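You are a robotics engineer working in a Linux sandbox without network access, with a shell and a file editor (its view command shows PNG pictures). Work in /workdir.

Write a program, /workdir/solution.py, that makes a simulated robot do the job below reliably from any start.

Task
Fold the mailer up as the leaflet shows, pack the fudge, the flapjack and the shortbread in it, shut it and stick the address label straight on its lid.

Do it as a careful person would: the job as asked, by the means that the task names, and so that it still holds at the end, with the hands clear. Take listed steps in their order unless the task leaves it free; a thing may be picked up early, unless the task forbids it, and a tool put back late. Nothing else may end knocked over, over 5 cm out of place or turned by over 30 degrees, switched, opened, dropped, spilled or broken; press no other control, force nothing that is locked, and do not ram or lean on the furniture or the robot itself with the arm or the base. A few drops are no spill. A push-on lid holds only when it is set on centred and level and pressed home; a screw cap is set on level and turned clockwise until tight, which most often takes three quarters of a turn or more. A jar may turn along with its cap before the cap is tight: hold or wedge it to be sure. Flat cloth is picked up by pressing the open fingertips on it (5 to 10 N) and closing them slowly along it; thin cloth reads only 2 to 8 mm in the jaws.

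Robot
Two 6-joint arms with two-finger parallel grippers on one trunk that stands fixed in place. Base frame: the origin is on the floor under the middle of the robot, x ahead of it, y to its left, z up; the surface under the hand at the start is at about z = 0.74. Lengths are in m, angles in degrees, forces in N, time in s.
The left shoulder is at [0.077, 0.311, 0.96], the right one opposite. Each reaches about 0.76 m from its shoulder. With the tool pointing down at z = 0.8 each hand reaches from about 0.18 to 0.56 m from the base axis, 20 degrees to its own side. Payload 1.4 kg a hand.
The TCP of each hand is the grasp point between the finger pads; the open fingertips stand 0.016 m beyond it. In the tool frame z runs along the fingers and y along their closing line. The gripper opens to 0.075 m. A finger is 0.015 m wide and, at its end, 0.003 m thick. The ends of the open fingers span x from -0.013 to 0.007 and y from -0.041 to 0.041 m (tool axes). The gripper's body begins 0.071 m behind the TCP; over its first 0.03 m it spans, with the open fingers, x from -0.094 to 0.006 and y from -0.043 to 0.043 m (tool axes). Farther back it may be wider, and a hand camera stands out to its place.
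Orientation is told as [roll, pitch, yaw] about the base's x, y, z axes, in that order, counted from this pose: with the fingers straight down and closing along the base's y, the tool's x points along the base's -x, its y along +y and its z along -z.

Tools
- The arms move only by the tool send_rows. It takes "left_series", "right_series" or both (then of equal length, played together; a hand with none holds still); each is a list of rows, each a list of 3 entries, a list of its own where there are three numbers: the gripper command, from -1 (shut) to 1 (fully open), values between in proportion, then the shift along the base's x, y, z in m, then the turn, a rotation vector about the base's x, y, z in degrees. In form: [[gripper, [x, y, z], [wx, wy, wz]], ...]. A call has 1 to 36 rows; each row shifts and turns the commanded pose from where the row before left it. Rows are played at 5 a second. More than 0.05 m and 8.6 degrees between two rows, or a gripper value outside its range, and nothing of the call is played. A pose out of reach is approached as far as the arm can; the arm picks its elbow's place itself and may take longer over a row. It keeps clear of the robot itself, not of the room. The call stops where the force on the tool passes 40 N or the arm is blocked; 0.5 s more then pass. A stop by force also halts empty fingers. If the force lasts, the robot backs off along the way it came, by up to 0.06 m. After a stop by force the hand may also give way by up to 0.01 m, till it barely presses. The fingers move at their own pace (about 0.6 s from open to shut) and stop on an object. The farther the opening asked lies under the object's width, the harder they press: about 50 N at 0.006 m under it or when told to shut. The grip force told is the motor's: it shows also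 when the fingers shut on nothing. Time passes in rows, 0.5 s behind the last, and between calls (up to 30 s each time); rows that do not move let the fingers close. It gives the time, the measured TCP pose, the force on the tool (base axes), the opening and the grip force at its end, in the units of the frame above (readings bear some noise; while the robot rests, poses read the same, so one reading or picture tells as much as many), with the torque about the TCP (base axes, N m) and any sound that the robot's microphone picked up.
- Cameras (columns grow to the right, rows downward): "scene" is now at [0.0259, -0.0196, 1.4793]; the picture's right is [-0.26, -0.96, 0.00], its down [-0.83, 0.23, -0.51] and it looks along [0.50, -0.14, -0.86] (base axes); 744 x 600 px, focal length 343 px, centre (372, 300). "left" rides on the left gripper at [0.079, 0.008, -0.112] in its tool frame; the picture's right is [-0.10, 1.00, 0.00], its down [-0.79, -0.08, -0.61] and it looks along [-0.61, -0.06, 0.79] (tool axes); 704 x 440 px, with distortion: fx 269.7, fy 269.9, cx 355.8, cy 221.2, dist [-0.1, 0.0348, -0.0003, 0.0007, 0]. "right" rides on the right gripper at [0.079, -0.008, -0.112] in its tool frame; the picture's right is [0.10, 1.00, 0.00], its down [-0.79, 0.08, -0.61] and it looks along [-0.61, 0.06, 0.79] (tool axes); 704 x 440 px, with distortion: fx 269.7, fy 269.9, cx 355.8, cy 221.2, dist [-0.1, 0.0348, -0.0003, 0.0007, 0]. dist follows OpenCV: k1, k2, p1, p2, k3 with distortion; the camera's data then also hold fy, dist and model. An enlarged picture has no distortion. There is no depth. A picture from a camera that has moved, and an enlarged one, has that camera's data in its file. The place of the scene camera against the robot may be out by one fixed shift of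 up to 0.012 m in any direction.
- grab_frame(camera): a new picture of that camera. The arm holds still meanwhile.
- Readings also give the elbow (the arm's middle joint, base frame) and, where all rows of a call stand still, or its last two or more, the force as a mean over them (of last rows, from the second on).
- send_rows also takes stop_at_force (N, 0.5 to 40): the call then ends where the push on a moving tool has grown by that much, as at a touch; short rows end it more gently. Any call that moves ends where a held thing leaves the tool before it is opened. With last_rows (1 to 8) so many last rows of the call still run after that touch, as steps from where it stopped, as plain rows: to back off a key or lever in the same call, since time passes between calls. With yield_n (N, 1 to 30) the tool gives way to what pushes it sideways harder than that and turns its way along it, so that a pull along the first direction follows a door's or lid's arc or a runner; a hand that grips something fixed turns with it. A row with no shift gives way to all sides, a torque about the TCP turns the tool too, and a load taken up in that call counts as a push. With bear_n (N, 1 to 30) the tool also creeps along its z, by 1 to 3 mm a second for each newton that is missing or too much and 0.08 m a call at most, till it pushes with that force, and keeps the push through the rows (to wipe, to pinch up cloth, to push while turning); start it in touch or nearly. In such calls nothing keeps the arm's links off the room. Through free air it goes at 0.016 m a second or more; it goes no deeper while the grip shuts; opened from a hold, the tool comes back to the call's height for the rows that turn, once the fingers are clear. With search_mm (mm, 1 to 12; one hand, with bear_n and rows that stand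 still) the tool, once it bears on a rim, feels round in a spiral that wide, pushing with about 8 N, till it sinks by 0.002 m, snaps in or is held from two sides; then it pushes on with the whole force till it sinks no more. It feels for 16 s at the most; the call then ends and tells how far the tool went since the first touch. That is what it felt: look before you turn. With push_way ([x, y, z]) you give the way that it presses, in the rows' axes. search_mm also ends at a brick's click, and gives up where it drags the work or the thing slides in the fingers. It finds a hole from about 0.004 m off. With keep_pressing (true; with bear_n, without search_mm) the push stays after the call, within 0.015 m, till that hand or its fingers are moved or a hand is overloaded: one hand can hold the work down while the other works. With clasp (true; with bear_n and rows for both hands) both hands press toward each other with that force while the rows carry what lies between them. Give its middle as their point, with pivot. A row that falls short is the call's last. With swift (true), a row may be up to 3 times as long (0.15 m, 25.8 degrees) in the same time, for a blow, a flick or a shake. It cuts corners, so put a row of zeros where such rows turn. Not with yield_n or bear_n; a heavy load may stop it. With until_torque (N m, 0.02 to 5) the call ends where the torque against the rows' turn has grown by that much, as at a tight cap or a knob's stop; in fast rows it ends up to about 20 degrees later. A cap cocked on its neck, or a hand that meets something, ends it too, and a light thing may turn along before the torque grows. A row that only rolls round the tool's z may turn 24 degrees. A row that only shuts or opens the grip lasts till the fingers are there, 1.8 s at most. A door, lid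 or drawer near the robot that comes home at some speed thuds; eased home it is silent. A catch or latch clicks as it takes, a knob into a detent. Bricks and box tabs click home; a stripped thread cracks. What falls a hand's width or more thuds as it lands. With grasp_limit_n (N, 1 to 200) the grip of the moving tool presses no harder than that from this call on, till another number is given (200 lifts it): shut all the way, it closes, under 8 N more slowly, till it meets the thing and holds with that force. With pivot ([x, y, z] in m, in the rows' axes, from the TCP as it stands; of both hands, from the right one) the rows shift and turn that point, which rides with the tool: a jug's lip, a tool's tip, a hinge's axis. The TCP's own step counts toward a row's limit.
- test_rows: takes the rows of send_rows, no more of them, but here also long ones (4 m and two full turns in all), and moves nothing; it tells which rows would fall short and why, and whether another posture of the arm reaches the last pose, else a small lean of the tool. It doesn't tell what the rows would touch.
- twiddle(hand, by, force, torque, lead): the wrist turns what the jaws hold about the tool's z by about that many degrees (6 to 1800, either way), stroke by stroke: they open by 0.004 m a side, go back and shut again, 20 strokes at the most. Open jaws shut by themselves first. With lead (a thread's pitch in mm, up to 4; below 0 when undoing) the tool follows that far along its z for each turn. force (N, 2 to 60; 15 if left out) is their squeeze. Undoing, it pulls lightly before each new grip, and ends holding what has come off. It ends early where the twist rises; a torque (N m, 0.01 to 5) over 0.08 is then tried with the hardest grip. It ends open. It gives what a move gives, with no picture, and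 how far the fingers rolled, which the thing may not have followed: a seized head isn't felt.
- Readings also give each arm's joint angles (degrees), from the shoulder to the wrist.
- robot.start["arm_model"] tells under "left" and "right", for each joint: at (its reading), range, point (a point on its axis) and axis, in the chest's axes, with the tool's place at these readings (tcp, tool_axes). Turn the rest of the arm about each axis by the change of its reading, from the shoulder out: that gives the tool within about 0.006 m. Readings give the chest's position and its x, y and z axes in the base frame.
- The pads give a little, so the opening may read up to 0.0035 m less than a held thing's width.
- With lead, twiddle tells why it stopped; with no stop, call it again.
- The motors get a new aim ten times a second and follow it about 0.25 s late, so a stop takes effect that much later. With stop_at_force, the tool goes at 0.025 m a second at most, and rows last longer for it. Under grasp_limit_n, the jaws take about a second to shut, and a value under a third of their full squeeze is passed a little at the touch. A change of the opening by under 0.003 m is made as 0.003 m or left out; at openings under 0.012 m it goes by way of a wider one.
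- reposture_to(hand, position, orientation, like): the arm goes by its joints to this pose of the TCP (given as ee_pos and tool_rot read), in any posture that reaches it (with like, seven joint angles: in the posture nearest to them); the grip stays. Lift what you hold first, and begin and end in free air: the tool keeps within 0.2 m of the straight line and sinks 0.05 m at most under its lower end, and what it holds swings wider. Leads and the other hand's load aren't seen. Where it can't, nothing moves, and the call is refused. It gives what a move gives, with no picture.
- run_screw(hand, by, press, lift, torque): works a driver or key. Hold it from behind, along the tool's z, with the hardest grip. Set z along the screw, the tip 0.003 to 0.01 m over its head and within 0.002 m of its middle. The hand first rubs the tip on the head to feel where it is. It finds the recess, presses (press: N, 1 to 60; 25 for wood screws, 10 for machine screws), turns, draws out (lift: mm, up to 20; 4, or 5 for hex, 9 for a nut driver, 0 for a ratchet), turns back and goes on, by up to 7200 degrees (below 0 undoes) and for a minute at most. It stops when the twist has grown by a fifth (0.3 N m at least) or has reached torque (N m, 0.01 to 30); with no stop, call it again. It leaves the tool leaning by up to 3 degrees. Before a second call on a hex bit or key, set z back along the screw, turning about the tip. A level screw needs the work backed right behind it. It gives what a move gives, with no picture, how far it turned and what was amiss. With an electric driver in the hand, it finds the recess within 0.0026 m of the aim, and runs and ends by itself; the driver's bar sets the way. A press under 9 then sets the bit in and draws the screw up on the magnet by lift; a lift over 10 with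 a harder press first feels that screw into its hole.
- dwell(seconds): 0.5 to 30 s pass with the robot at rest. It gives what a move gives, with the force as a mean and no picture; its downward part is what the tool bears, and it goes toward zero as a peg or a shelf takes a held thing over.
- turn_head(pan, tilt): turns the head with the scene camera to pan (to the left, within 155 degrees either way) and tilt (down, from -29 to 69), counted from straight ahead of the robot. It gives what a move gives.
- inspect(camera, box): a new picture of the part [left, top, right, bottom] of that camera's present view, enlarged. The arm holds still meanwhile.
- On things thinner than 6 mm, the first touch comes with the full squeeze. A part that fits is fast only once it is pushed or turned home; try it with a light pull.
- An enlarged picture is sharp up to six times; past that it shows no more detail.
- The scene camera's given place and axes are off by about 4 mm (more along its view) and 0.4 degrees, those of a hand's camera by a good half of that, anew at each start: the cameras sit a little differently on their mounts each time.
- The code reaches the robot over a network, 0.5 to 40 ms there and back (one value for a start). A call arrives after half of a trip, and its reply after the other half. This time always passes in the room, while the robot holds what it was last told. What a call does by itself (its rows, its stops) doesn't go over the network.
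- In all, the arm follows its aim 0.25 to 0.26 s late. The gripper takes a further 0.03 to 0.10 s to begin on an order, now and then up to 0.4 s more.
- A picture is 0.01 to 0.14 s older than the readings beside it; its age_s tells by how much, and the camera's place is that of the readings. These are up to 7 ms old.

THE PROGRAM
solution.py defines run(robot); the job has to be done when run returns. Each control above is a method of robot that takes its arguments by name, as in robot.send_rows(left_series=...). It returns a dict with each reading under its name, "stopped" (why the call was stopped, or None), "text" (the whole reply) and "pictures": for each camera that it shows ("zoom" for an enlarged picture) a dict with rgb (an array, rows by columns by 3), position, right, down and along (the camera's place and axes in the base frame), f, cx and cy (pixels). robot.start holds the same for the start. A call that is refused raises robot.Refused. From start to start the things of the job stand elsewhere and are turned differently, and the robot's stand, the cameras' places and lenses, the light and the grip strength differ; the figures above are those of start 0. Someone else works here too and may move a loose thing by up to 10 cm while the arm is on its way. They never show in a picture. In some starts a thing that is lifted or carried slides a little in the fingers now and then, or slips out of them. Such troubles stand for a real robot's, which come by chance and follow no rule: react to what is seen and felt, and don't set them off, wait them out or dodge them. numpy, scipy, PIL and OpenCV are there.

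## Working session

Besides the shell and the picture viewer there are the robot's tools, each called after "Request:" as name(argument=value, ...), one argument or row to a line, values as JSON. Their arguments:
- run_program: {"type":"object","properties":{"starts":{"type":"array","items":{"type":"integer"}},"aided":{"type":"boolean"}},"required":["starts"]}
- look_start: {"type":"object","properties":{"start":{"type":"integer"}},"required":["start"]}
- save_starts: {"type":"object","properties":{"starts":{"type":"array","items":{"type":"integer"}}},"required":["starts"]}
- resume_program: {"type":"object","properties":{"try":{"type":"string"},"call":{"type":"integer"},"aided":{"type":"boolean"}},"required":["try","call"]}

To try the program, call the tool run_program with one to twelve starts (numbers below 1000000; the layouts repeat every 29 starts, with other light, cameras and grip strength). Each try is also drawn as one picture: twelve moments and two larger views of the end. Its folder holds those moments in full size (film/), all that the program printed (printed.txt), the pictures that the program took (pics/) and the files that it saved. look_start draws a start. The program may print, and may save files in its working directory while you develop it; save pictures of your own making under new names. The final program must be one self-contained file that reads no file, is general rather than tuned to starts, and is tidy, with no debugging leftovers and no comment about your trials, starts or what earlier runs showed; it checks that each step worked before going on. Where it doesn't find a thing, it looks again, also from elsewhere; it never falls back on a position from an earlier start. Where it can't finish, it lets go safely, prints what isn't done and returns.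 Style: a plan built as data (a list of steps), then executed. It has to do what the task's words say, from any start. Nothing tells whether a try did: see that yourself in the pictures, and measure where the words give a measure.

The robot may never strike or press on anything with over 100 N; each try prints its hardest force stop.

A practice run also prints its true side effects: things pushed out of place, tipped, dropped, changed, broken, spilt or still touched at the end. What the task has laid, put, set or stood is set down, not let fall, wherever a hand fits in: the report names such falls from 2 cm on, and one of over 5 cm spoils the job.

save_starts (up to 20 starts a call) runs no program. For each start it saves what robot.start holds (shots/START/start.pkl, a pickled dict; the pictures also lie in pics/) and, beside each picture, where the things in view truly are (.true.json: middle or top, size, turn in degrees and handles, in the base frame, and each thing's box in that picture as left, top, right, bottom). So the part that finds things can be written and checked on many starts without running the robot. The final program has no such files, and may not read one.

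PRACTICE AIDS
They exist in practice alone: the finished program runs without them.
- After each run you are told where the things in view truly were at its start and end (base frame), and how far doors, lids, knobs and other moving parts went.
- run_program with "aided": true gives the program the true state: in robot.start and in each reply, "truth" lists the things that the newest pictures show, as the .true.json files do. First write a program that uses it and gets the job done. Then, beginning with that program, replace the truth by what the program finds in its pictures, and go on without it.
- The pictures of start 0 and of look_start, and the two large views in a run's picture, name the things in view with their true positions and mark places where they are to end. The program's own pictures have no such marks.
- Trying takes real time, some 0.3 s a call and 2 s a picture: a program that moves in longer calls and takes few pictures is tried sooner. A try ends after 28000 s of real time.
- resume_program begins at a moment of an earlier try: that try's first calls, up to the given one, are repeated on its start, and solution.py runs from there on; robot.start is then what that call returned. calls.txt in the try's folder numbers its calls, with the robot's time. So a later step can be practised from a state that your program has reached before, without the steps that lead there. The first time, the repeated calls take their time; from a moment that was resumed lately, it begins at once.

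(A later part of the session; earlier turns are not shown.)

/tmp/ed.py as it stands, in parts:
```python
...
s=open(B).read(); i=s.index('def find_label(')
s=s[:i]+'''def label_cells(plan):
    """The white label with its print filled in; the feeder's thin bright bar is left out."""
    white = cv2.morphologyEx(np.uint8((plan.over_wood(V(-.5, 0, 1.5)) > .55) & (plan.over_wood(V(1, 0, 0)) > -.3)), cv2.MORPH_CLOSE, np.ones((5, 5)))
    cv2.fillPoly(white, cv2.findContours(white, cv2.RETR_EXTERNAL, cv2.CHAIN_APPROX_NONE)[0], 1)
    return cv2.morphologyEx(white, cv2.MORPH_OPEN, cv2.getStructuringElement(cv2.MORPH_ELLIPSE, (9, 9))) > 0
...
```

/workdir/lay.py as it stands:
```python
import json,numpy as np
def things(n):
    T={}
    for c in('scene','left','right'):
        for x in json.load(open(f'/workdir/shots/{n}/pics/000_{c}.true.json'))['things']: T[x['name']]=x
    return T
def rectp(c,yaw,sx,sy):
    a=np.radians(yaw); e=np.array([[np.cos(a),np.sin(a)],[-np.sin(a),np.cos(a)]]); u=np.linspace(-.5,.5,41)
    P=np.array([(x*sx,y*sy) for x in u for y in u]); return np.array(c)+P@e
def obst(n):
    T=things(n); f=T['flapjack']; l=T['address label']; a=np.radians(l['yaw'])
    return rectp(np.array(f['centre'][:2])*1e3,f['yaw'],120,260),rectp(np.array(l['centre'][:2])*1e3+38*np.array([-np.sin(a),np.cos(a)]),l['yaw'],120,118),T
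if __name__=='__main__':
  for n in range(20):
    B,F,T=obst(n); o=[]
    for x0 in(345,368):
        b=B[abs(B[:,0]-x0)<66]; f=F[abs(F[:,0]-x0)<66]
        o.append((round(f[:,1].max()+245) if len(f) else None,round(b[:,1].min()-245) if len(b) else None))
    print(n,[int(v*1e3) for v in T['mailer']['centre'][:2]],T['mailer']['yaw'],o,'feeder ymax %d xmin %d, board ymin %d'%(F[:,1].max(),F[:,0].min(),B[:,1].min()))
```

```bash
cd /workdir; cat mock.py | head -120
```

```text
"""mock.py [layouts ...]: dry run of solution.py without vision; prints limits that are near"""
import sys,pickle,json,os
sys.path.insert(0,'/workdir')
from lay import things
os.makedirs('/tmp/mock',exist_ok=True); os.chdir('/tmp/mock')
exec(compile(open('/workdir/solution.py').read(),'solution.py','exec')); exec(open('/workdir/geo.py').read())
SRC=open('/workdir/solution.py').read().split('\n')
class Mock:
    class Refused(Exception): pass
    def __init__(s):
        s.start=pickle.load(open('/workdir/shots/0/start.pkl','rb')); s.st=dict(s.start); s.st['clock']=0; s.st['left_grasp_force']=s.st['right_grasp_force']=50; s.w={'left':75,'right':75}; s.seen={}; s.k9=0
        s.P={h:Arm(h,s.st).read for h in SIDE}
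    def send_rows(s,left_series=None,right_series=None,**k):
        W={h:x for h,x in(('left',left_series),('right',right_series)) if x}; w=s.seen.setdefault(s.tag,{})
        def low(k,v,lim):
            if v<lim: w[k]=min(w.get(k,1e9),round(v))
        n=len(next(iter(W.values()))); s.st['clock']+=.5+.2*n
        for i in range(n):
            for h,rows in W.items():
                g,d,r=rows[i]; p,R=s.P[h]; p=p+np.array(d)*1e3; R=Rw(r)@R; s.P[h]=p,R; s.w[h]=wd=(g+1)*37.5
                j,m,_,_=arm_shape(h,p,R); low(h[0]+' reach',m,13); low(h[0]+' plate',plate(h,p,R,wd),2); low(h[0]+' table',table(h,p,R,wd),-25-40*s.tag.startswith('tip_f'))
                for q in range(6): low(h[0]+' j%d'%(q+1),min(j[q]-JOINT_RANGE[q,0],JOINT_RANGE[q,1]-j[q]),-.2)
                S=spheres(h,p,R,wd)-740*Z
                for nm,(mid,way,size) in s.obst.items():
                    if nm!='feeder' and s.tag.split(':')[0] in('pick','draw_near','pack','settle'): continue
                    if nm=='feeder' and s.tag.split(':')[0] in('peel_label','settle'): continue
                    d=np.c_[abs((S-mid)@np.c_[way,cross(Z,way)])-size[:2]/2,S[:,2]-size[2]]
                    low(h[0]+' '+nm,(np.linalg.norm(np.maximum(d,0),axis=1)+np.minimum(d.max(1),0)-SP[:,4]).min(),2)
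            low('gap',gap((*s.P['left'],s.w['left']),(*s.P['right'],s.w['right'])),14)
        fn=s.tag.split(':')[0]
        for h in W: s.st[h+'_gripper_width']=max(s.w[h],48 if fn in('pick','pack') or fn=='settle' and s.st[h+'_gripper_width']==.048 else 64 if fn=='tip_front' and s.w[h]<50 else 9 if fn=='latch' and h not in globals()['g'].grips else 2)/1e3
        s.k9+=k.get('grasp_limit_n')==13; s.st['text']=''; s.st['heard']='click, click' if fn=='latch' and k.get('grasp_limit_n')==13 else None; return dict(s.st)
    def dwell(s,**k): return dict(s.st)
    turn_head=reposture_to=dwell
def fnd(t,z=None):
    a=t['yaw']+(90 if 'label' in t['name'] else 0); return Found(np.array(t['centre'])*1e3,V(cos(a),sin(a),0),0)
class Dry(Dev):
    def move(s,paths,*a,**k):
        f=sys._getframe(1); s.robot.r.tag='%s:%d'%(f.f_code.co_name,f.f_lineno); Job.move(s,paths,*a,**k)
        for h,a in s.arm.items(): a.read=bent(h,a.aim.tcp(),a.aim.R,a.torques(a.aim)/GEARS)
        if f.f_code.co_name=='pick' and a is not None and s.now('left').point[2]<8: p,R=s.arm['left'].read; s.arm['left'].read=p+(8-s.now('left').point[2])*Z,R
    def look(s,guesses=({},),**k): s.box.update(guesses[0]); return 1
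    def look_down(s,*a,**k): pass
    def save(s,n):
        if n in('02','04','05','08','11'): s.note.append('%s y%.0f'%(n,s.box['y']))
    def calibrate(s): pass
    def label_in_jaws(s): return 0,0
    def packed(s,name): s.pk=not getattr(s,'pk',True); return s.pk
    def label_on_lid(s): s.lb=getattr(s,'lb',0)+1; return Found(V(20,0,70),Y,0) if s.lb>1 else None
    def scene(s): pass
    zoom=hand_view=lambda s,*a:None
    def find_blank(s,**k):
        m=T['mailer']; s.box=s.box or dict(FLAT,x=m['centre'][0]*1e3,y=m['centre'][1]*1e3,yaw=m['yaw']); return 1
    def drag(s,y): Job.drag(s,y); s.box['x']+=.7*np.clip(WORK_X+35-s.box['x'],-50,50); s.box['y']+=.7*np.clip(y-s.box['y'],-50,50); s.note.append('DRAG')
    def draw_near(s,w): Job.draw_near(s,w); s.note.append('HOOK'); T['shortbread']['centre'][0]-=.06
    def best_pinch(s): r=Job.best_pinch(s); s.note.append('%s %.0f'%r); return r
    def grip_front(s,*a):
        if sys._getframe(1).f_code.co_name=='draw_in': s.note.append('grip%s'%(a,))
        Job.grip_front(s,*a)
    def waypoint(s,a,b):
        v=Job.waypoint(s,a,b); P=s.outline(); r=[s.room(P,*(p+u*(q-p))) for p,q in((a,v),(v,b)) for u in np.linspace(0,1,6)]
        if min(r)<2: s.note.append('room %.0f/%.0f/%.0f'%(r[0],min(r),r[-1]))
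        return v
find_sweet=lambda v,name,*a:fnd(T[name])
find_label=lambda v,*a:fnd(T['address label'])
print=lambda *a,_p=print,**k:None if str(a[0]).startswith('The label') else _p(*a,**k)
for n in map(int,sys.argv[1:]):
    T=things(n); m=Mock(); g=Dry(Spy(m)); g.note=[]; l=fnd(T['address label']); f=fnd(T['flapjack'])
    m.obst={'feeder':(l.middle+38*l.way,l.way,FEEDER),'board':(f.middle,f.way,V(120,260,8)),'sweets':(f.middle,f.way,V(90,222,24))}
    steps(g,0); print(n,'%.0fs'%m.st['clock'],'; '.join(g.note))
    o=['%s %s'%(k,' '.join('%s=%d'%kv for kv in w.items())) for k,w in m.seen.items() if w]
    if o: print('    ',' | '.join(o))
```

```bash
cd /workdir && python3 - <<'E'
from lay import things
import numpy as np
for n in range(20):
    T=things(n); m=T['mailer']; f=T['fudge']; s=T['shortbread']; l=T['address label']
    print(n, 'M %4.0f %4.0f yaw %4.0f'%(m['centre'][0]*1e3,m['centre'][1]*1e3,m['yaw']), ' fudge %4.0f %4.0f  short %4.0f %4.0f yaw %4.0f'%(f['centre'][0]*1e3,f['centre'][1]*1e3,s['centre'][0]*1e3,s['centre'][1]*1e3,f['yaw']), ' label %4.0f %4.0f %4.0f'%(l['centre'][0]*1e3,l['centre'][1]*1e3,l['yaw']))
E
./mall 150
```

```text
0 M  452  -91 yaw  -61  fudge  386  269  short  559  250 yaw  -99  label  478 -478  -63
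1 M  474   14 yaw -123  fudge  406  292  short  571  347 yaw  -75  label  451 -290 -111
2 M  441 -147 yaw  -88  fudge  406  218  short  579  194 yaw -101  label  461 -510  -57
3 M  343  -25 yaw  -63  fudge  314  377  short  475  311 yaw -116  label  383 -383  -89
4 M  440   -2 yaw  -61  fudge  502  286  short  674  313 yaw  -84  label  478 -372  -72
5 M  383 -176 yaw -106  fudge  341  196  short  514  221 yaw  -85  label  402 -502  -90
6 M  367  -17 yaw  -59  fudge  294  298  short  468  290 yaw  -96  label  362 -362  -74
7 M  361 -134 yaw  -96  fudge  312  199  short  481  157 yaw -107  label  389 -547  -72
8 M  342  -12 yaw  -87  fudge  237  314  short  409  336 yaw  -86  label  349 -407  -64
9 M  391  -34 yaw -115  fudge  369  288  short  540  319 yaw  -83  label  441 -409  -96
10 M  353   26 yaw  -94  fudge  323  333  short  497  336 yaw  -92  label  333 -325 -107
11 M  342 -106 yaw  -85  fudge  335  254  short  508  275 yaw  -86  label  362 -491  -59
12 M  430  -20 yaw  -58  fudge  382  293  short  556  293 yaw  -93  label  423 -392 -103
13 M  420  -96 yaw  -61  fudge  394  278  short  567  297 yaw  -87  label  411 -391 -116
14 M  387  -96 yaw -108  fudge  481  236  short  308  223 yaw   91  label  400 -490 -102
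15 M  335 -140 yaw  -68  fudge  307  240  short  480  221 yaw  -99  label  329 -490  -80
16 M  325   14 yaw -120  fudge  275  421  short  449  417 yaw  -94  label  327 -280  -55
17 M  357   38 yaw -105  fudge  573  343  short  403  382 yaw   74  label  390 -333  -91
18 M  356  -34 yaw  -85  fudge  351  298  short  523  324 yaw  -84  label  333 -431  -97
19 M  400  -84 yaw  -85  fudge  374  257  short  547  237 yaw -100  label  432 -418  -95
0 508s ('left', 40, 25) 15; grip('right', 70, 10, 25); 02 y-72; 04 y-72; 05 y-72; 08 y0; 11 y-32
1 501s ('right', 70, 15) 13; grip('right', 70, 10, 25); room 33/-6/-6; 02 y4; room -6/-6/11; room 11/-6/-6; room -6/-6/7; 04 y-24; 05 y-24; 08 y28; 11
2 506s ('right', -40, 15) 5; grip('right', 70, 10, 25); 02 y-112; 04 y-112; 05 y-116; 08 y0; 11 y-60
3 509s ('left', -70, 25) 5; grip('right', 70, 10, 25); 02 y-60; 04 y-60; 05 y-60; 08 y16; 11 y32
4 528s ('left', 40, 15) 14; grip('right', 70, 10, 25); 02 y-52; 04 y-52; 05 y-52; 08 y0; 11 y4; HOOK; HOOK
5 506s ('right', -40, 15) 15; grip('right', 70, 10, 25); 02 y-140; 04 y-140; 05 y-140; 08 y0; 11 y-60
     set_back:1139 l sweets=-5
6 506s ('left', -40, 15) 14; grip('right', 70, 10, 25); 02 y-24; 04 y-28; 05 y-28; 08 y56; 11 y8
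     set_back:1139 l sweets=-1
7 515s ('left', 70, 25) -1; DRAG; ('right', 40, 15) 8; grip('right', 70, 10, 25); 02 y-144; 04 y-144; 05 y-144; 08 y-12; 11 y-60
     set_back:1139 l sweets=-11 l board=0
8 510s ('left', -70, 15) -13; DRAG; ('right', 70, 15) 6; grip('right', 70, 10, 25); 02 y-48; 04 y-48; 05 y-48; 08 y32; 11 y32
9 500s ('right', 40, 15) 9; grip('right', 70, 10, 25); 02 y-72; 04 y-72; 05 y-72; 08 y-0; 11 y8
10 509s ('right', -70, 15) -5; DRAG; ('right', 70, 15) 7; grip('right', 70, 10, 25); 02 y-4; 04 y0; 05 y0; 08 y76; 11 y40
11 509s ('right', 70, 25) -15; DRAG; ('right', 70, 15) 6; grip('right', 70, 10, 25); 02 y-80; 04 y-80; 05 y-80; 08 y0; 11 y-28
     set_back:1139 l sweets=1
12 507s ('left', 40, 15) 20; grip('right', 70, 10, 25); 02 y-68; 04 y-68; 05 y-68; 08 y12; 11 y12
13 507s ('left', 70, 15) 16; grip('right', 70, 10, 25); 02 y-64; 04 y-64; 05 y-64; 08 y16; 11 y-4
14 505s ('right', -40, 15) 16; grip('right', 70, 10, 25); 02 y-108; 04 y-108; 05 y-108; 08 y0; 11 y-56
     set_back:1139 l sweets=-3
15 530s ('right', 70, 25) -6; DRAG; ('right', 40, 25) 2; DRAG; ('left', 40, 25) 4; grip('right', 70, 10, 25); 02 y-100; 04 y-100; 05 y-104; 08 y0; 11 
     set_back:1139 l sweets=-2
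16 526s ('right', -70, 15) 4; grip('left', 70, 10, 25); 02 y84; 04 y88; 05 y84; 08 y160; 11 y40
     slide:1080 r feeder=-6 | release_front:1055 r feeder=-6 | lift_lid:1489 r feeder=1
17 514s ('right', -70, 25) 1; DRAG; ('right', 40, 15) 7; grip('right', 70, 10, 25); 02 y-12; 04 y-12; 05 y-12; 08 y68; 11 y40
18 514s ('left', -40, 15) -5; DRAG; ('left', 40, 25) 7; grip('right', 70, 10, 25); 02 y-72; 04 y-72; 05 y-72; 08 y0; 11 y16
19 506s ('left', 70, 25) 7; grip('right', 70, 10, 25); 02 y-76; 04 y-76; 05 y-84; 08 y0; 11 y-44
     set_back:1139 l sweets=2
```

```bash
cd /workdir && for d in runs/07[5-9]* runs/08[0-7]*; do if grep -q tip_front $d/log.txt; then echo "# $d $(grep -m1 '^cal' $d/log.txt | sed -E 's/.*\] \(/(/')"; grep -E 'tip_front' $d/log.txt | sed -E 's/\]\[[^]]*\] F/] F/; s/\[ +/[/g; s/  +/ /g; s/LAB.*\] //; s/tip_front://' | awk '{print}' | grep -v -E 'w7[45]\.[0-9]/0' | cut -c1-100 | head -${N:-9}; fi; done
```

```text
# runs/075_start0 (455.5 -88.1|-59.6) 
39 37s 920 l [1.3 -5.5 1.6] F[2 1 19] w62.6/10 M(451 -92 1|-60 t0) LAB(478 -478 815|-63 t0)[0.814, 0
40 40s 923 l [0.1 -5.7 1.9] F[-2 -3 20] w61.5/12 M(451 -92 1|-60 t0) front=13
41 43s 923 l [0. 0.6 -1.5] F[-2 -1 17] w42.7/0 M(450 -92 1|-60 t0) LAB(478 -478 815|-63 t0)[0.814, 0
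49 52s 920 l [2. -3. 1.2] F[0 0 20] w65.3/10 M(449 -93 1|-60 t0) LAB(478 -478 815|-63 t0)[0.814, 0.8
50 56s 923 l [1.2 -2.5 1.4] F[-3 -3 18] w65.3/9 M(449 -93 1|-60 t0) front=13
51 58s 923 l [1. -2. 1.4] F[-3 -3 18] w65.3/10 M(449 -93 0|-60 t0) front=17
52 61s 923 l [-1.7 -0.5 1.5] F[-1 -2 18] w64.8/14 M(449 -93 0|-60 t0) front=49
60 71s 920 l [2.4 -3.5 1.7] F[2 0 18] w62.9/13 M(446 -93 1|-60 t0) front=18
61 74s 923 l [-1.4 -0.5 1.3] F[0 -1 18] w60.9/9 M(446 -93 0|-60 t0) front=69
# runs/075_start1 (468.3 19.4|-122.3) 
38 36s 920 r [0.2 -3.9 0.4] F[0 -1 19] w64.3/12 M(472 15 1|-124 t0) LAB(451 -290 815|-111 t0)[0.814,
39 39s 923 r [1.1 -4.3 0.3] F[3 -3 17] w64.3/10 M(472 15 0|-124 t0) front=13
40 42s 923 r [1.3 -3.6 0.6] F[1 -3 18] w64.3/11 M(472 15 0|-124 t0) front=19
41 44s 923 r [2.5 -2.8 2. ] F[1 -4 17] w64.1/10 M(472 15 0|-124 t0) front=50
47 53s 920 r [-0.2 -2.6 -0. ] F[-1 0 18] w63.1/12 M(469 17 1|-124 t0) front=20
48 56s 923 r [2. -1.9 0.9] F[1 -3 18] w59.6/9 M(469 17 0|-124 t0) front=72
56 66s 920 r [0.5 -2.6 0.3] F[-5 0 16] w55.4/6 M(466 19 1|-124 t0) front=34
58 70s 923 r [1.9 1.1 -3.9] F[0 -2 17] w42.8/0 M(466 19 0|-124 t0) front=96
# runs/075_start2 (451.8 -153.5|-89.0) 
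39 37s 920 l [-0.7 2.1 3. ] F[-8 -6 24] w68.9/13 M(441 -147 1|-88 t0) LAB(461 -510 815|-57 t0)[0.814
40 41s 923 l [-0.3 2.6 2.4] F[-5 -5 22] w68.3/11 M(442 -147 0|-88 t0) front=15
41 44s 923 l [1.7 8.3 -2.2] F[-2 -2 17] w43.9/0 M(441 -147 1|-88 t0) LAB(461 -510 815|-57 t0)[0.814,
49 53s 920 l [-0.9 0.9 3.3] F[-5 -4 23] w68.3/9 M(440 -147 1|-88 t0)
50 56s 923 l [0.2 6.8 -0.8] F[-2 -2 17] w43.3/0 M(439 -147 1|-88 t0)
56 64s 920 l [13. -2.7 3. ] F[-3 -7 18] w46.2/1 M(444 -146 1|-87 t0)
57 67s 923 l [12.8 6.2 1.1] F[0 -4 16] w42.6/0 M(444 -146 1|-87 t0)
58 70s 923 l [12.7 6. 0.8] F[1 -2 17] w42.6/0 M(444 -146 1|-87 t0)
59 72s 923 l [0.1 -13.9 -17.5] F[9 9 12] w44.1/0 M(444 -146 1|-87 t0)
# runs/075_start3 (339.0 -25.5|-64.1) 
40 38s 920 l [0.6 -2.3 1.1] F[1 0 19] w66.9/10 M(342 -25 1|-63 t0) LAB(383 -383 815|-89 t0)[0.814, 0
41 41s 923 l [0.7 -2.1 0.9] F[-3 -2 18] w66.6/9 M(342 -25 0|-63 t0) front=13
42 44s 923 l [0.6 -2.1 1.1] F[-1 -2 19] w65.4/9 M(342 -25 0|-63 t0) front=18
43 46s 923 l [0.1 -1.8 2.3] F[-1 -3 18] w64.8/16 M(342 -25 0|-63 t0) front=50
51 56s 920 l [0.6 -2.8 0.9] F[-3 -1 18] w63.0/12 M(340 -26 1|-64 t0) front=21
52 60s 923 l [1.2 -1.6 2.7] F[-1 -3 18] w59.7/10 M(339 -26 1|-64 t0) front=72
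58 68s 920 l [-0.8 -2.4 0.9] F[-8 -1 18] w53.4/5 M(337 -28 1|-64 t0) front=38
59 71s 923 l [-1.3 0.2 -1.9] F[1 0 18] w42.3/0 M(336 -28 0|-64 t0) front=98
# runs/079_start2 (451.9 -153.2|-89.1) 
39 36s 942 r [1.4 -4.6 -1. ] F[2 -2 22] w63.8/12 M(438 -146 1|-88 t0) LAB(461 -510 815|-57 t0)[0.814
40 39s 945 r [3.6 -7.1 -1.1] F[0 -4 19] w63.6/11 M(438 -146 0|-88 t0) front=15
41 42s 945 r [3.9 -7.5 -1. ] F[0 -4 18] w63.6/11 M(438 -146 0|-88 t0) front=20
42 45s 945 r [3.8 -6.4 -5.7] F[0 -1 16] w44.1/0 M(437 -146 1|-87 t0) front=3
48 54s 942 r [2. -6.3 -0.3] F[3 -1 22] w61.5/9 M(434 -146 1|-87 t0) front=2
49 57s 945 r [4.1 -10.1 -0.1] F[0 -2 17] w61.1/14 M(434 -145 1|-87 t0) front=18
50 60s 945 r [4.5 -10.1 0.4] F[0 -4 18] w61.1/14 M(434 -145 0|-87 t0) front=23
51 63s 945 r [5.2 -11.9 4.1] F[-1 -3 16] w60.9/12 M(434 -145 0|-87 t0) front=47
57 71s 942 r [0.8 -1.5 -1.4] F[1 -1 18] w64.3/13 M(432 -146 1|-86 t0) front=18
# runs/079_start4 (438.1 0.4|-60.3) 
40 37s 942 l [2.3 -6.8 1.3] F[-5 -1 20] w62.8/7 M(438 -3 1|-61 t0) LAB(478 -372 815|-72 t0)[0.814, 0
41 41s 945 l [1.1 -7.3 1.7] F[-2 -3 19] w60.8/16 M(438 -3 0|-61 t0) front=15
42 44s 945 l [0.7 -6.8 1.9] F[-2 -2 18] w60.7/16 M(438 -3 0|-61 t0) front=19
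43 46s 945 l [-1.6 -5.6 4.1] F[0 -2 18] w60.7/16 M(438 -3 0|-61 t0) front=51
50 56s 942 l [-1.3 -2.6 0.8] F[0 0 19] w63.1/16 M(436 -4 1|-61 t0) front=20
51 59s 945 l [-4.8 -2. 1.7] F[-1 -3 17] w58.8/9 M(436 -4 0|-61 t0) front=73
57 69s 942 l [0.2 -0.7 1.3] F[0 -1 19] w46.7/5 M(432 -6 0|-60 t0) front=43
58 69s 945 l [0. 0. 0.] F[-5 -1 2] w43.6/1 stops so far: 1, the hardest at 40 N M(434 -6 1|-60 t0) f
!! step 1 raise the front wall [('raise_front', 960), ('tip_front', 945), ('move', 1653), ('move', 6
# runs/079_start5 (398.1 -168.9|-104.2) 
38 36s 942 r [1.5 -3.5 0.7] F[2 -1 23] w64.5/10 M(380 -174 1|-106 t0) LAB(402 -502 815|-90 t0)[0.814
39 40s 945 r [2. -0.2 -1.8] F[0 -2 17] w45.2/0 M(378 -174 1|-106 t0) LAB(402 -502 815|-90 t0)[0.814,
!! step 1 raise the front wall [('raise_front', 960), ('tip_front', 941), ('move', 1653), ('move', 6
60 63s 942 r [2.7 -4.4 0.2] F[3 -1 22] w62.9/11 stops so far: 1, the hardest at 40 N M(375 -172 1|-1
61 67s 945 r [3. -7.7 0.9] F[-2 -4 19] w62.9/10 stops so far: 1, the hardest at 40 N M(375 -172 0|-1
62 70s 945 r [3.2 -7.5 1.4] F[-1 -3 18] w62.9/9 stops so far: 1, the hardest at 40 N M(375 -172 0|-1
63 72s 945 r [2.5 -5.3 -2.4] F[-2 1 14] w45.2/0 stops so far: 1, the hardest at 40 N M(374 -172 1|-1
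68 79s 941 r [2. 0.7 2.7] F[3 4 24] w73.8/0 stops so far: 1, the hardest at 40 N M(374 -172 1|-105 t
69 81s 942 r [0.8 -7.1 0.5] F[1 -1 26] w60.3/9 stops so far: 1, the hardest at 40 N M(369 -171 1|-10
# runs/079_start6 (358.7 -20.4|-59.3) 
38 37s 942 l [0.8 -9.3 3. ] F[5 1 20] w61.4/10 M(365 -19 1|-59 t0) LAB(362 -362 815|-74 t0)[0.814, 0
39 40s 945 l [0.7 -9.9 3.6] F[0 -3 20] w59.6/10 M(365 -19 0|-59 t0) front=14
40 43s 945 l [0.4 -9.1 4.1] F[-2 -4 20] w59.4/10 M(365 -19 0|-59 t0) front=19
41 46s 945 l [-0.8 -7. 6.6] F[-1 -3 19] w59.4/10 M(365 -19 0|-59 t0) front=51
49 56s 942 l [1. -4. 2.7] F[2 0 18] w64.3/10 M(363 -20 1|-59 t0) front=19
50 60s 945 l [1.7 -2. 2.7] F[0 -2 17] w59.8/10 M(363 -20 0|-59 t0) front=71
57 70s 942 l [0.5 -3.8 2.5] F[-7 0 18] w51.3/6 M(359 -23 1|-60 t0) front=39
59 74s 945 l [0.2 -3.3 -0.3] F[8 4 18] w43.0/0 M(358 -24 0|-59 t0) front=98
# runs/082_start2 (451.9 -153.8|-89.1) 
!! step 1 raise the front wall [('raise_front', 985), ('tip_front', 965), ('move', 1690), ('move', 6
52 50s 966 r [1.4 -4.8 -1.7] F[2 -1 22] w64.3/9 stops so far: 1, the hardest at 40 N M(438 -147 1|-8
53 53s 969 r [3.5 -7.3 -1.5] F[0 -4 20] w64.0/8 stops so far: 1, the hardest at 40 N M(438 -147 0|-8
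54 56s 969 r [4.1 -7.3 -1.4] F[-1 -3 18] w64.0/8 stops so far: 1, the hardest at 40 N M(438 -147 0|-
55 59s 969 r [3.9 -3.8 -5.4] F[0 2 17] w44.1/0 stops so far: 1, the hardest at 40 N M(436 -147 1|-87
63 68s 966 r [2.5 -5.1 -1. ] F[2 0 20] w65.1/9 stops so far: 1, the hardest at 40 N M(432 -146 1|-86
64 72s 969 r [5. -7.1 -1.5] F[0 -3 16] w64.9/14 stops so far: 1, the hardest at 40 N M(432 -146 1|-8
65 75s 969 r [5.3 -7.3 -1.4] F[-1 -2 18] w64.7/14 stops so far: 1, the hardest at 40 N M(432 -146 0|
66 77s 969 r [5.3 -8.1 -1. ] F[0 -3 17] w64.7/13 stops so far: 1, the hardest at 40 N M(432 -146 0|-
# runs/082_start4 (438.2 -0.1|-60.3) 
38 35s 966 l [0.6 -4.6 0.6] F[-5 -2 20] w63.7/13 M(438 -3 1|-61 t0) LAB(478 -372 815|-72 t0)[0.814, 
39 38s 969 l [-0.2 -5.4 0.8] F[-2 -3 19] w63.3/11 M(438 -3 0|-61 t0) front=13
40 41s 969 l [-0.6 -4.9 0.7] F[0 -2 18] w63.3/11 M(438 -3 0|-61 t0) front=18
41 44s 969 l [-1.2 -4.6 1.1] F[-1 -2 19] w63.3/11 M(438 -2 0|-61 t0) front=24
42 46s 969 l [-1.7 -4.4 1.1] F[-1 -3 18] w63.3/10 M(438 -2 0|-61 t0) front=31
43 47s 969 l [-3.4 -3.8 2.4] F[0 -3 17] w63.3/11 M(438 -2 0|-61 t0) front=51
49 56s 966 l [0.8 -1.2 0.8] F[-1 -1 18] w62.3/12 M(436 -3 1|-60 t0) front=21
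50 60s 969 l [-3.3 -1.4 1.3] F[1 -1 16] w58.6/10 M(436 -3 0|-60 t0) front=74
56 69s 966 l [0.7 -0.9 0.5] F[-5 -1 18] w49.6/4 M(433 -5 1|-60 t0) front=41
# runs/082_start7 (362.0 -135.5|-96.5) 
45 46s 966 r [-2. -4. 0.8] F[1 -1 19] w67.3/11 M(376 -137 1|-95 t0) LAB(389 -547 815|-72 t0)[0.814, 
46 49s 969 r [0.8 -4.6 0.2] F[0 -3 16] w66.0/12 M(376 -137 0|-95 t0) front=14
47 52s 969 r [1.2 -4.4 0.4] F[-1 -3 16] w65.8/11 M(376 -137 0|-95 t0) front=18
48 55s 969 r [2.2 -4.4 0.6] F[-1 -1 15] w65.8/11 M(376 -137 0|-95 t0) front=24
49 57s 969 r [2.6 -5.3 0.9] F[-1 -3 15] w64.7/15 M(376 -137 0|-95 t0) front=32
50 59s 969 r [3.4 -5.7 2.7] F[-1 -3 13] w64.5/13 M(376 -137 0|-95 t0) front=52
56 67s 966 r [-2. -4.5 0.6] F[1 0 19] w63.7/9 M(372 -137 1|-94 t0) front=20
57 71s 969 r [2.7 -4.6 2.1] F[0 -1 16] w59.0/9 M(372 -137 0|-94 t0) front=75
63 80s 966 r [-0.8 -2.1 0.5] F[0 1 18] w53.3/6 M(370 -136 1|-94 t0) front=37
# runs/082_start8 (342.8 -9.7|-86.1) 
45 46s 966 r [1.3 -2.1 -0. ] F[1 0 23] w66.9/9 M(366 -32 1|-84 t0) LAB(349 -407 815|-64 t0)[0.814, 0
46 50s 969 r [3. -3.6 -0.5] F[1 -3 21] w66.4/13 M(366 -32 1|-84 t0) front=14
47 52s 969 r [3.1 -3.9 -0.3] F[-1 -2 20] w66.1/12 M(366 -32 0|-84 t0) front=19
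49 57s 969 r [1.5 -1.2 -4.1] F[-1 1 18] w43.7/0 M(363 -32 1|-85 t0) front=4
56 66s 966 r [2. -5. 0.2] F[3 0 23] w64.7/9 M(360 -33 1|-86 t0) front=3
57 69s 969 r [3.7 -7. 0.2] F[-2 -2 17] w64.4/14 M(360 -33 1|-86 t0) front=18
58 72s 969 r [3.7 -7.4 0.4] F[0 -3 17] w64.4/14 M(359 -33 1|-85 t0) front=22
59 74s 969 r [4.1 -7.6 1. ] F[-2 -2 16] w64.4/14 M(359 -33 0|-85 t0) front=28
60 76s 969 r [4.4 -8.1 1.6] F[-2 -2 16] w64.4/14 M(359 -33 0|-85 t0) front=35
# runs/087_start10 (360.3 27.6|-93.6) 
46 49s 987 l [-0.5 -4.5 -0.2] F[-1 0 20] w63.9/9 M(371 14 1|-94 t0) LAB(333 -325 815|-107 t0)[0.814,
47 52s 990 l [-3. -0.5 -2.7] F[-1 -1 18] w45.3/0 M(369 14 1|-93 t0) LAB(333 -325 815|-107 t0)[0.814,
53 60s 987 l [-0.5 -5.1 0. ] F[-1 -1 22] w61.2/9 M(367 14 1|-93 t0) LAB(333 -325 815|-107 t0)[0.814,
54 63s 990 l [-3. -2.4 -2.5] F[1 -2 15] w42.8/0 M(366 14 1|-93 t0) LAB(333 -325 815|-107 t0)[0.814, 
60 71s 987 l [-2.3 -2.9 -0.1] F[-2 -2 23] w65.1/10 M(364 15 1|-93 t0) LAB(333 -325 815|-107 t0)[0.81
61 74s 990 l [-5. -4.1 -0.5] F[0 -4 19] w64.9/9 M(364 15 1|-93 t0) front=13
62 77s 990 l [-4.9 1.4 -3.5] F[0 0 17] w44.6/0 M(362 15 1|-92 t0) LAB(333 -325 815|-107 t0)[0.814, 0
!! step 1 raise the front wall [('raise_front', 1006), ('tip_front', 986), ('move', 1741), ('move', 
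92 115s 987 l [-2.3 -3. -2. ] F[-1 0 0] w61.4/0 stops so far: 2, the hardest at 40 N M(377 8 1|-92 t
# runs/087_start11 (334.1 -110.6|-85.8) 
!! step 1 raise the front wall [('raise_front', 1006), ('tip_front', 986), ('move', 1741), ('move', 
70 75s 987 r [1.2 -4.2 -0.6] F[1 0 18] w64.5/10 stops so far: 1, the hardest at 40 N M(370 -93 1|-86
71 79s 990 r [2.7 -6.9 -0.8] F[-1 -4 18] w64.5/10 stops so far: 1, the hardest at 40 N M(371 -93 0|-
72 82s 990 r [2.9 -3.3 -3.4] F[0 -1 13] w45.5/0 stops so far: 1, the hardest at 40 N M(368 -93 1|-86
!! step 1 raise the front wall [('raise_front', 1006), ('tip_front', 986), ('move', 1741), ('move', 
100 116s 987 r [1.7 -4.4 -0.8] F[2 -1 21] w65.3/10 stops so far: 2, the hardest at 40 N M(374 -90 1|
101 120s 990 r [3.7 -6.6 -1.2] F[0 -3 17] w65.0/8 stops so far: 2, the hardest at 40 N M(374 -90 1|-
102 122s 990 r [3.5 -1.2 -4.2] F[0 2 14] w42.9/0 stops so far: 2, the hardest at 40 N M(372 -91 1|-8
108 130s 987 r [2.8 -6.4 -1.5] F[1 -3 23] w64.5/11 stops so far: 2, the hardest at 40 N M(368 -91 1|
# runs/087_start12 (427.8 -16.7|-58.0) 
40 39s 987 l [1.1 -4.5 0.9] F[0 0 18] w64.2/9 M(428 -20 1|-58 t0) LAB(423 -392 815|-103 t0)[0.814, 0
41 42s 990 l [0.6 -4.1 1.1] F[-1 -2 18] w63.7/15 M(428 -20 0|-58 t0) front=13
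42 45s 990 l [0. -3.5 1.2] F[1 -3 19] w63.7/15 M(428 -20 0|-58 t0) front=18
43 47s 990 l [-0.3 -3. 1.5] F[-2 -3 18] w63.7/14 M(428 -20 0|-58 t0) front=24
44 49s 990 l [-0.8 -2.8 1.8] F[0 -2 18] w63.7/14 M(428 -20 0|-58 t0) front=30
45 51s 990 l [-1.7 -2.2 2.9] F[1 -2 18] w63.7/14 M(428 -20 0|-58 t0) front=50
53 62s 987 l [0.8 -2.7 0.4] F[-1 0 19] w63.2/10 M(425 -22 1|-58 t0) front=21
54 65s 990 l [-0.7 -0.5 1.9] F[1 1 17] w58.5/10 M(425 -22 0|-58 t0) front=74
60 76s 987 l [4.1 3. 6. ] F[1 0 -1] w43.4/1 M(422 -25 1|-57 t0) front=46
# runs/087_start7 (362.1 -135.5|-96.5) 
46 49s 987 r [-1.3 -4.6 0.6] F[1 -1 19] w65.5/12 M(377 -137 1|-95 t0) LAB(389 -547 815|-72 t0)[0.814
47 52s 990 r [0.7 -5.8 0.2] F[0 -2 18] w65.5/10 M(377 -137 0|-95 t0) front=14
48 56s 990 r [1.3 -5.7 0.5] F[-1 -3 17] w65.5/11 M(377 -137 0|-95 t0) front=19
49 58s 990 r [2.2 -5.6 0.8] F[-2 -1 15] w65.0/15 M(377 -137 0|-95 t0) front=25
50 60s 990 r [2.5 -6. 1.1] F[-2 -2 15] w65.0/14 M(377 -137 0|-95 t0) front=32
51 62s 990 r [3.5 -6.2 3.3] F[-2 -2 14] w64.5/14 M(377 -137 0|-95 t0) front=52
58 72s 987 r [-0.9 -3. 0.8] F[0 0 18] w62.4/12 M(374 -137 1|-95 t0) front=21
59 75s 990 r [2.7 -4.1 3.2] F[-1 0 14] w57.7/9 M(374 -137 0|-95 t0) front=76
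65 84s 987 r [0.6 0.9 0.5] F[-1 -1 17] w48.1/2 M(373 -138 1|-95 t0) front=43
# runs/087_start9 (395.6 -34.7|-115.4) 
41 39s 987 r [1.1 -2.3 1. ] F[0 1 19] w68.6/10 M(390 -34 1|-115 t0) LAB(441 -409 815|-96 t0)[0.814, 
42 42s 990 r [1.7 -1.4 0.5] F[0 -2 18] w67.5/11 M(390 -34 0|-115 t0) front=13
43 45s 990 r [2.3 -1.4 0.7] F[2 -3 18] w67.2/10 M(390 -34 0|-115 t0) front=18
44 47s 990 r [2.5 -2.4 0.4] F[1 -2 18] w65.0/16 M(390 -34 0|-115 t0) front=24
45 49s 990 r [2.9 -2.5 0.4] F[0 -3 18] w65.0/16 M(390 -34 0|-115 t0) front=31
46 51s 990 r [3.5 -3.6 1.6] F[2 -5 16] w64.7/13 M(390 -34 0|-115 t0) front=51
53 60s 987 r [0.6 -1.5 0.8] F[0 0 20] w63.8/13 M(388 -33 1|-116 t0) front=19
54 64s 990 r [2.3 -2.2 2.1] F[-1 -2 17] w59.9/8 M(388 -33 0|-116 t0) front=73
60 72s 987 r [-0.3 -1.6 1.3] F[-3 0 19] w51.2/5 M(384 -31 1|-116 t0) front=39
```

```bash
cd /workdir && ./lf 087_start11 'fit|find_' | head -40; grep -n "40 N" runs/087_start11/printed.txt | head; sed -n 40,50p runs/087_start11/calls.txt | cut -c1-400
```

```text
/workdir/runs/087_start11
cal (array([0.2, 0.3, 0.3, 1.2, -0.9, 0.3]), array([2 , -2.4, 0.5, 0 , 0 , 0.1])) (array([0.5, 0 , 0.5, 1.2, -3.6, 0.6]), array([-2.3, 2.7, 0.6, 0.1, -0.1, -0.1])) [1.9 -2.8 -11.7 -0.2 0.1 -0.4] (334.1 -110.6|-85.8) 
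22 25s stand_aside:753 l [-1.1 1.4 0.3][0.4 0.6 0.1] F[2 -2 -2] r [0.6 -1 1.8][-0.2 -0.5 0.1] F[-4 -1 -2] w0.0/36 M(342 -106 0|-85) 
== saved 00 at call 31 28s M(342 -106 0|-85) 
34 31s drag:953 r [2.4 -0.2 3.1][0.3 0 -0.5] F[0 0 2] w74.9/0 M(342 -106 0|-85) 
35 34s drag:954 r [12.1 -14.8 0.7][-2.8 -2.3 -0.2] F[3 -9 16] w74.1/0 M(368 -94 0|-85) 
36 35s drag:955 r [2.6 1.1 -3.9][-0.5 -0.6 -0.4] F[1 -1 -4] w74.9/0 M(368 -94 0|-85) 
40 41s drag:953 r [1.5 2.1 3.2][0.4 -0.1 -0.3] F[0 0 2] w74.6/0 M(368 -94 0|-85) 
41 43s drag:954 r [13.4 -32.7 2.7][-6.8 -3.5 -0.2] F[2 -10 20] w73.6/0 M(373 -92 0|-85) 
42 45s drag:955 r [1.9 -1.9 -2.8][-0.8 -0.2 -0.3] F[0 -2 -3] w74.6/0 M(373 -92 0|-85) 
46 50s hover_over_front:970 r [2.3 2.9 3 ][0.2 -0.1 -0.2] F[0 1 1] w74.9/0 M(373 -92 0|-85) 
49 52s tip_front:984 r [2.5 2.2 2.5][0.4 -0 -0.1] F[1 1 3] w74.9/0 M(373 -92 0|-85) 
51 STOP stopped in row 4 (right hand): the force on the tool passed its limit 
51 54s tip_front:986 r [1.1 -2.2 -1.1][-0.5 -0.2 -0.1] F[1 0 1] w74.9/0 M(373 -92 0|-85) 
!! step 1 raise the front wall [('raise_front', 1006), ('tip_front', 986), ('move', 1741), ('move', 666)] Trouble('the arm was stopped: stopped in row 4 (right hand): the force on the tool passed its limit at 40 N (the readings are from after the stop); the co
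52 56s withdraw:764 r [0.1 0 0 ][0 -0.1 0 ] F[1 0 1] w74.9/0 M(373 -92 0|-85) 
53 57s withdraw:764 r [-0 -2.1 -2.6][-0.6 -0.5 0.3] F[1 5 -4] w74.9/0 M(373 -92 0|-85) 
54 59s withdraw:764 r [1.1 -1.7 -3.4][-0.5 -0.4 0.2] F[-1 0 -4] w74.9/0 M(373 -92 0|-85) 
55 60s park:738 l [1.4 -0.3 -0.4][-0.2 -0.2 -0.1] F[1 -1 0] w0.0/41 M(373 -92 0|-85) 
57 63s park:738 r [-1.1 0.6 -1.3][0.1 0.2 0.3] F[-1 -3 -1] w0.0/41 M(373 -92 0|-85) 
62 67s hover_over_front:970 r [0.2 1.9 1.8][0.7 -0.1 -0.2] F[0 0 2] w74.9/0 M(373 -92 0|-85) 
65 69s tip_front:984 r [1.5 1.3 1.7][0.6 -0.1 -0.1] F[0 -1 4] w74.9/0 M(373 -92 0|-85) 
69 74s tip_front:986 r [1.2 -2.4 -0.2][-0.8 0.1 -0.6] F[0 0 16] w74.6/0 M(373 -92 1|-85) 
70 75s tip_front:987 r [1.2 -4.2 -0.6][-0.9 0.1 -0.7] F[1 0 18] w64.5/10 M(370 -93 1|-86) 
71 79s tip_front:990 r [2.7 -6.9 -0.8][-0.8 -1.2 -0.2] F[-1 -4 18] w64.5/10 M(371 -93 0|-86) front=14
72 82s tip_front:990 r [2.9 -3.3 -3.4][-0.6 -1 0.2] F[0 -1 13] w45.5/0 M(368 -93 1|-86) 
73 84s tip_front:996 r [-2.1 3.9 1.1][0.3 0.5 0.1] F[0 3 0] w74.6/0 M(368 -93 1|-86) 
75 85s tip_front:984 r [-0.8 2.2 2.7][0.4 0.2 0.1] F[1 1 2] w74.6/0 M(368 -93 1|-86) 
77 STOP stopped in row 4 (right hand): the force on the tool passed its limit 
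77 87s tip_front:986 r [1.1 -2.3 -1.1][-0.5 -0.2 -0.1] F[1 0 1] w74.6/0 M(368 -93 1|-86) 
!! step 1 raise the front wall [('raise_front', 1006), ('tip_front', 986), ('move', 1741), ('move', 666)] Trouble('the arm was stopped: stopped in row 4 (right hand): the force on the tool passed its limit at 40 N (the readings are from after the stop); the co
78 89s withdraw:764 r [0.1 -0 -0 ][-0 0 0] F[0 0 0] w74.6/0 M(368 -93 1|-86) 
79 90s withdraw:764 r [1 -0.9 -1.5][0.1 -0.3 0 ] F[-2 3 -2] w74.6/0 M(368 -93 1|-86) 
80 92s withdraw:764 r [2.4 -1.1 -3.2][-0.1 -0.3 0.2] F[0 -1 -2] w74.6/0 M(368 -93 1|-86) 
81 93s park:738 l [0.5 -1.3 -0.2][-0.3 -0.3 -0 ] F[1 -2 -3] w0.0/41 M(368 -93 1|-86) 
83 96s park:738 r [-1 -0.8 -1.1][0.1 0.2 0.3] F[1 4 1] w41.6/0 M(368 -93 1|-86) 
88 100s drag:953 r [0.5 2 3.7][0.3 0 -0.4] F[0 -3 3] w74.9/0 M(368 -93 1|-86) 
89 103s drag:954 r [11.7 -30.1 2 ][-5.7 -3 -0.1] F[0 -11 19] w73.8/0 M(376 -90 0|-86) 
90 105s drag:955 r [-0.9 -2.6 -3.3][-0.7 -0 -0.1] F[0 1 -2] w74.9/0 M(377 -90 0|-86) 
91 107s park:738 r [-1.4 -0.6 -3.5][-0.4 0.4 0.3] F[-2 -6 -6] w41.9/0 M(377 -90 0|-86) 
1:Trying to raise the front wall: the arm was stopped: stopped in row 4 (right hand): the force on the tool passed its limit at 40 N (the readings are from after the stop); the commanded pose is now the measured one.
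2:Trying to raise the front wall: the arm was stopped: stopped in row 4 (right hand): the force on the tool passed its limit at 40 N (the readings are from after the stop); the commanded pose is now the measured one.
40 40.6 s send_rows
41 43.3 s send_rows
42 44.8 s send_rows
43 47.2 s send_rows
44 47.2 s grab_frame
45 47.5 s inspect
46 50.4 s send_rows
47 50.4 s inspect
48 50.6 s grab_frame
49 52.2 s send_rows
50 53.1 s send_rows
```

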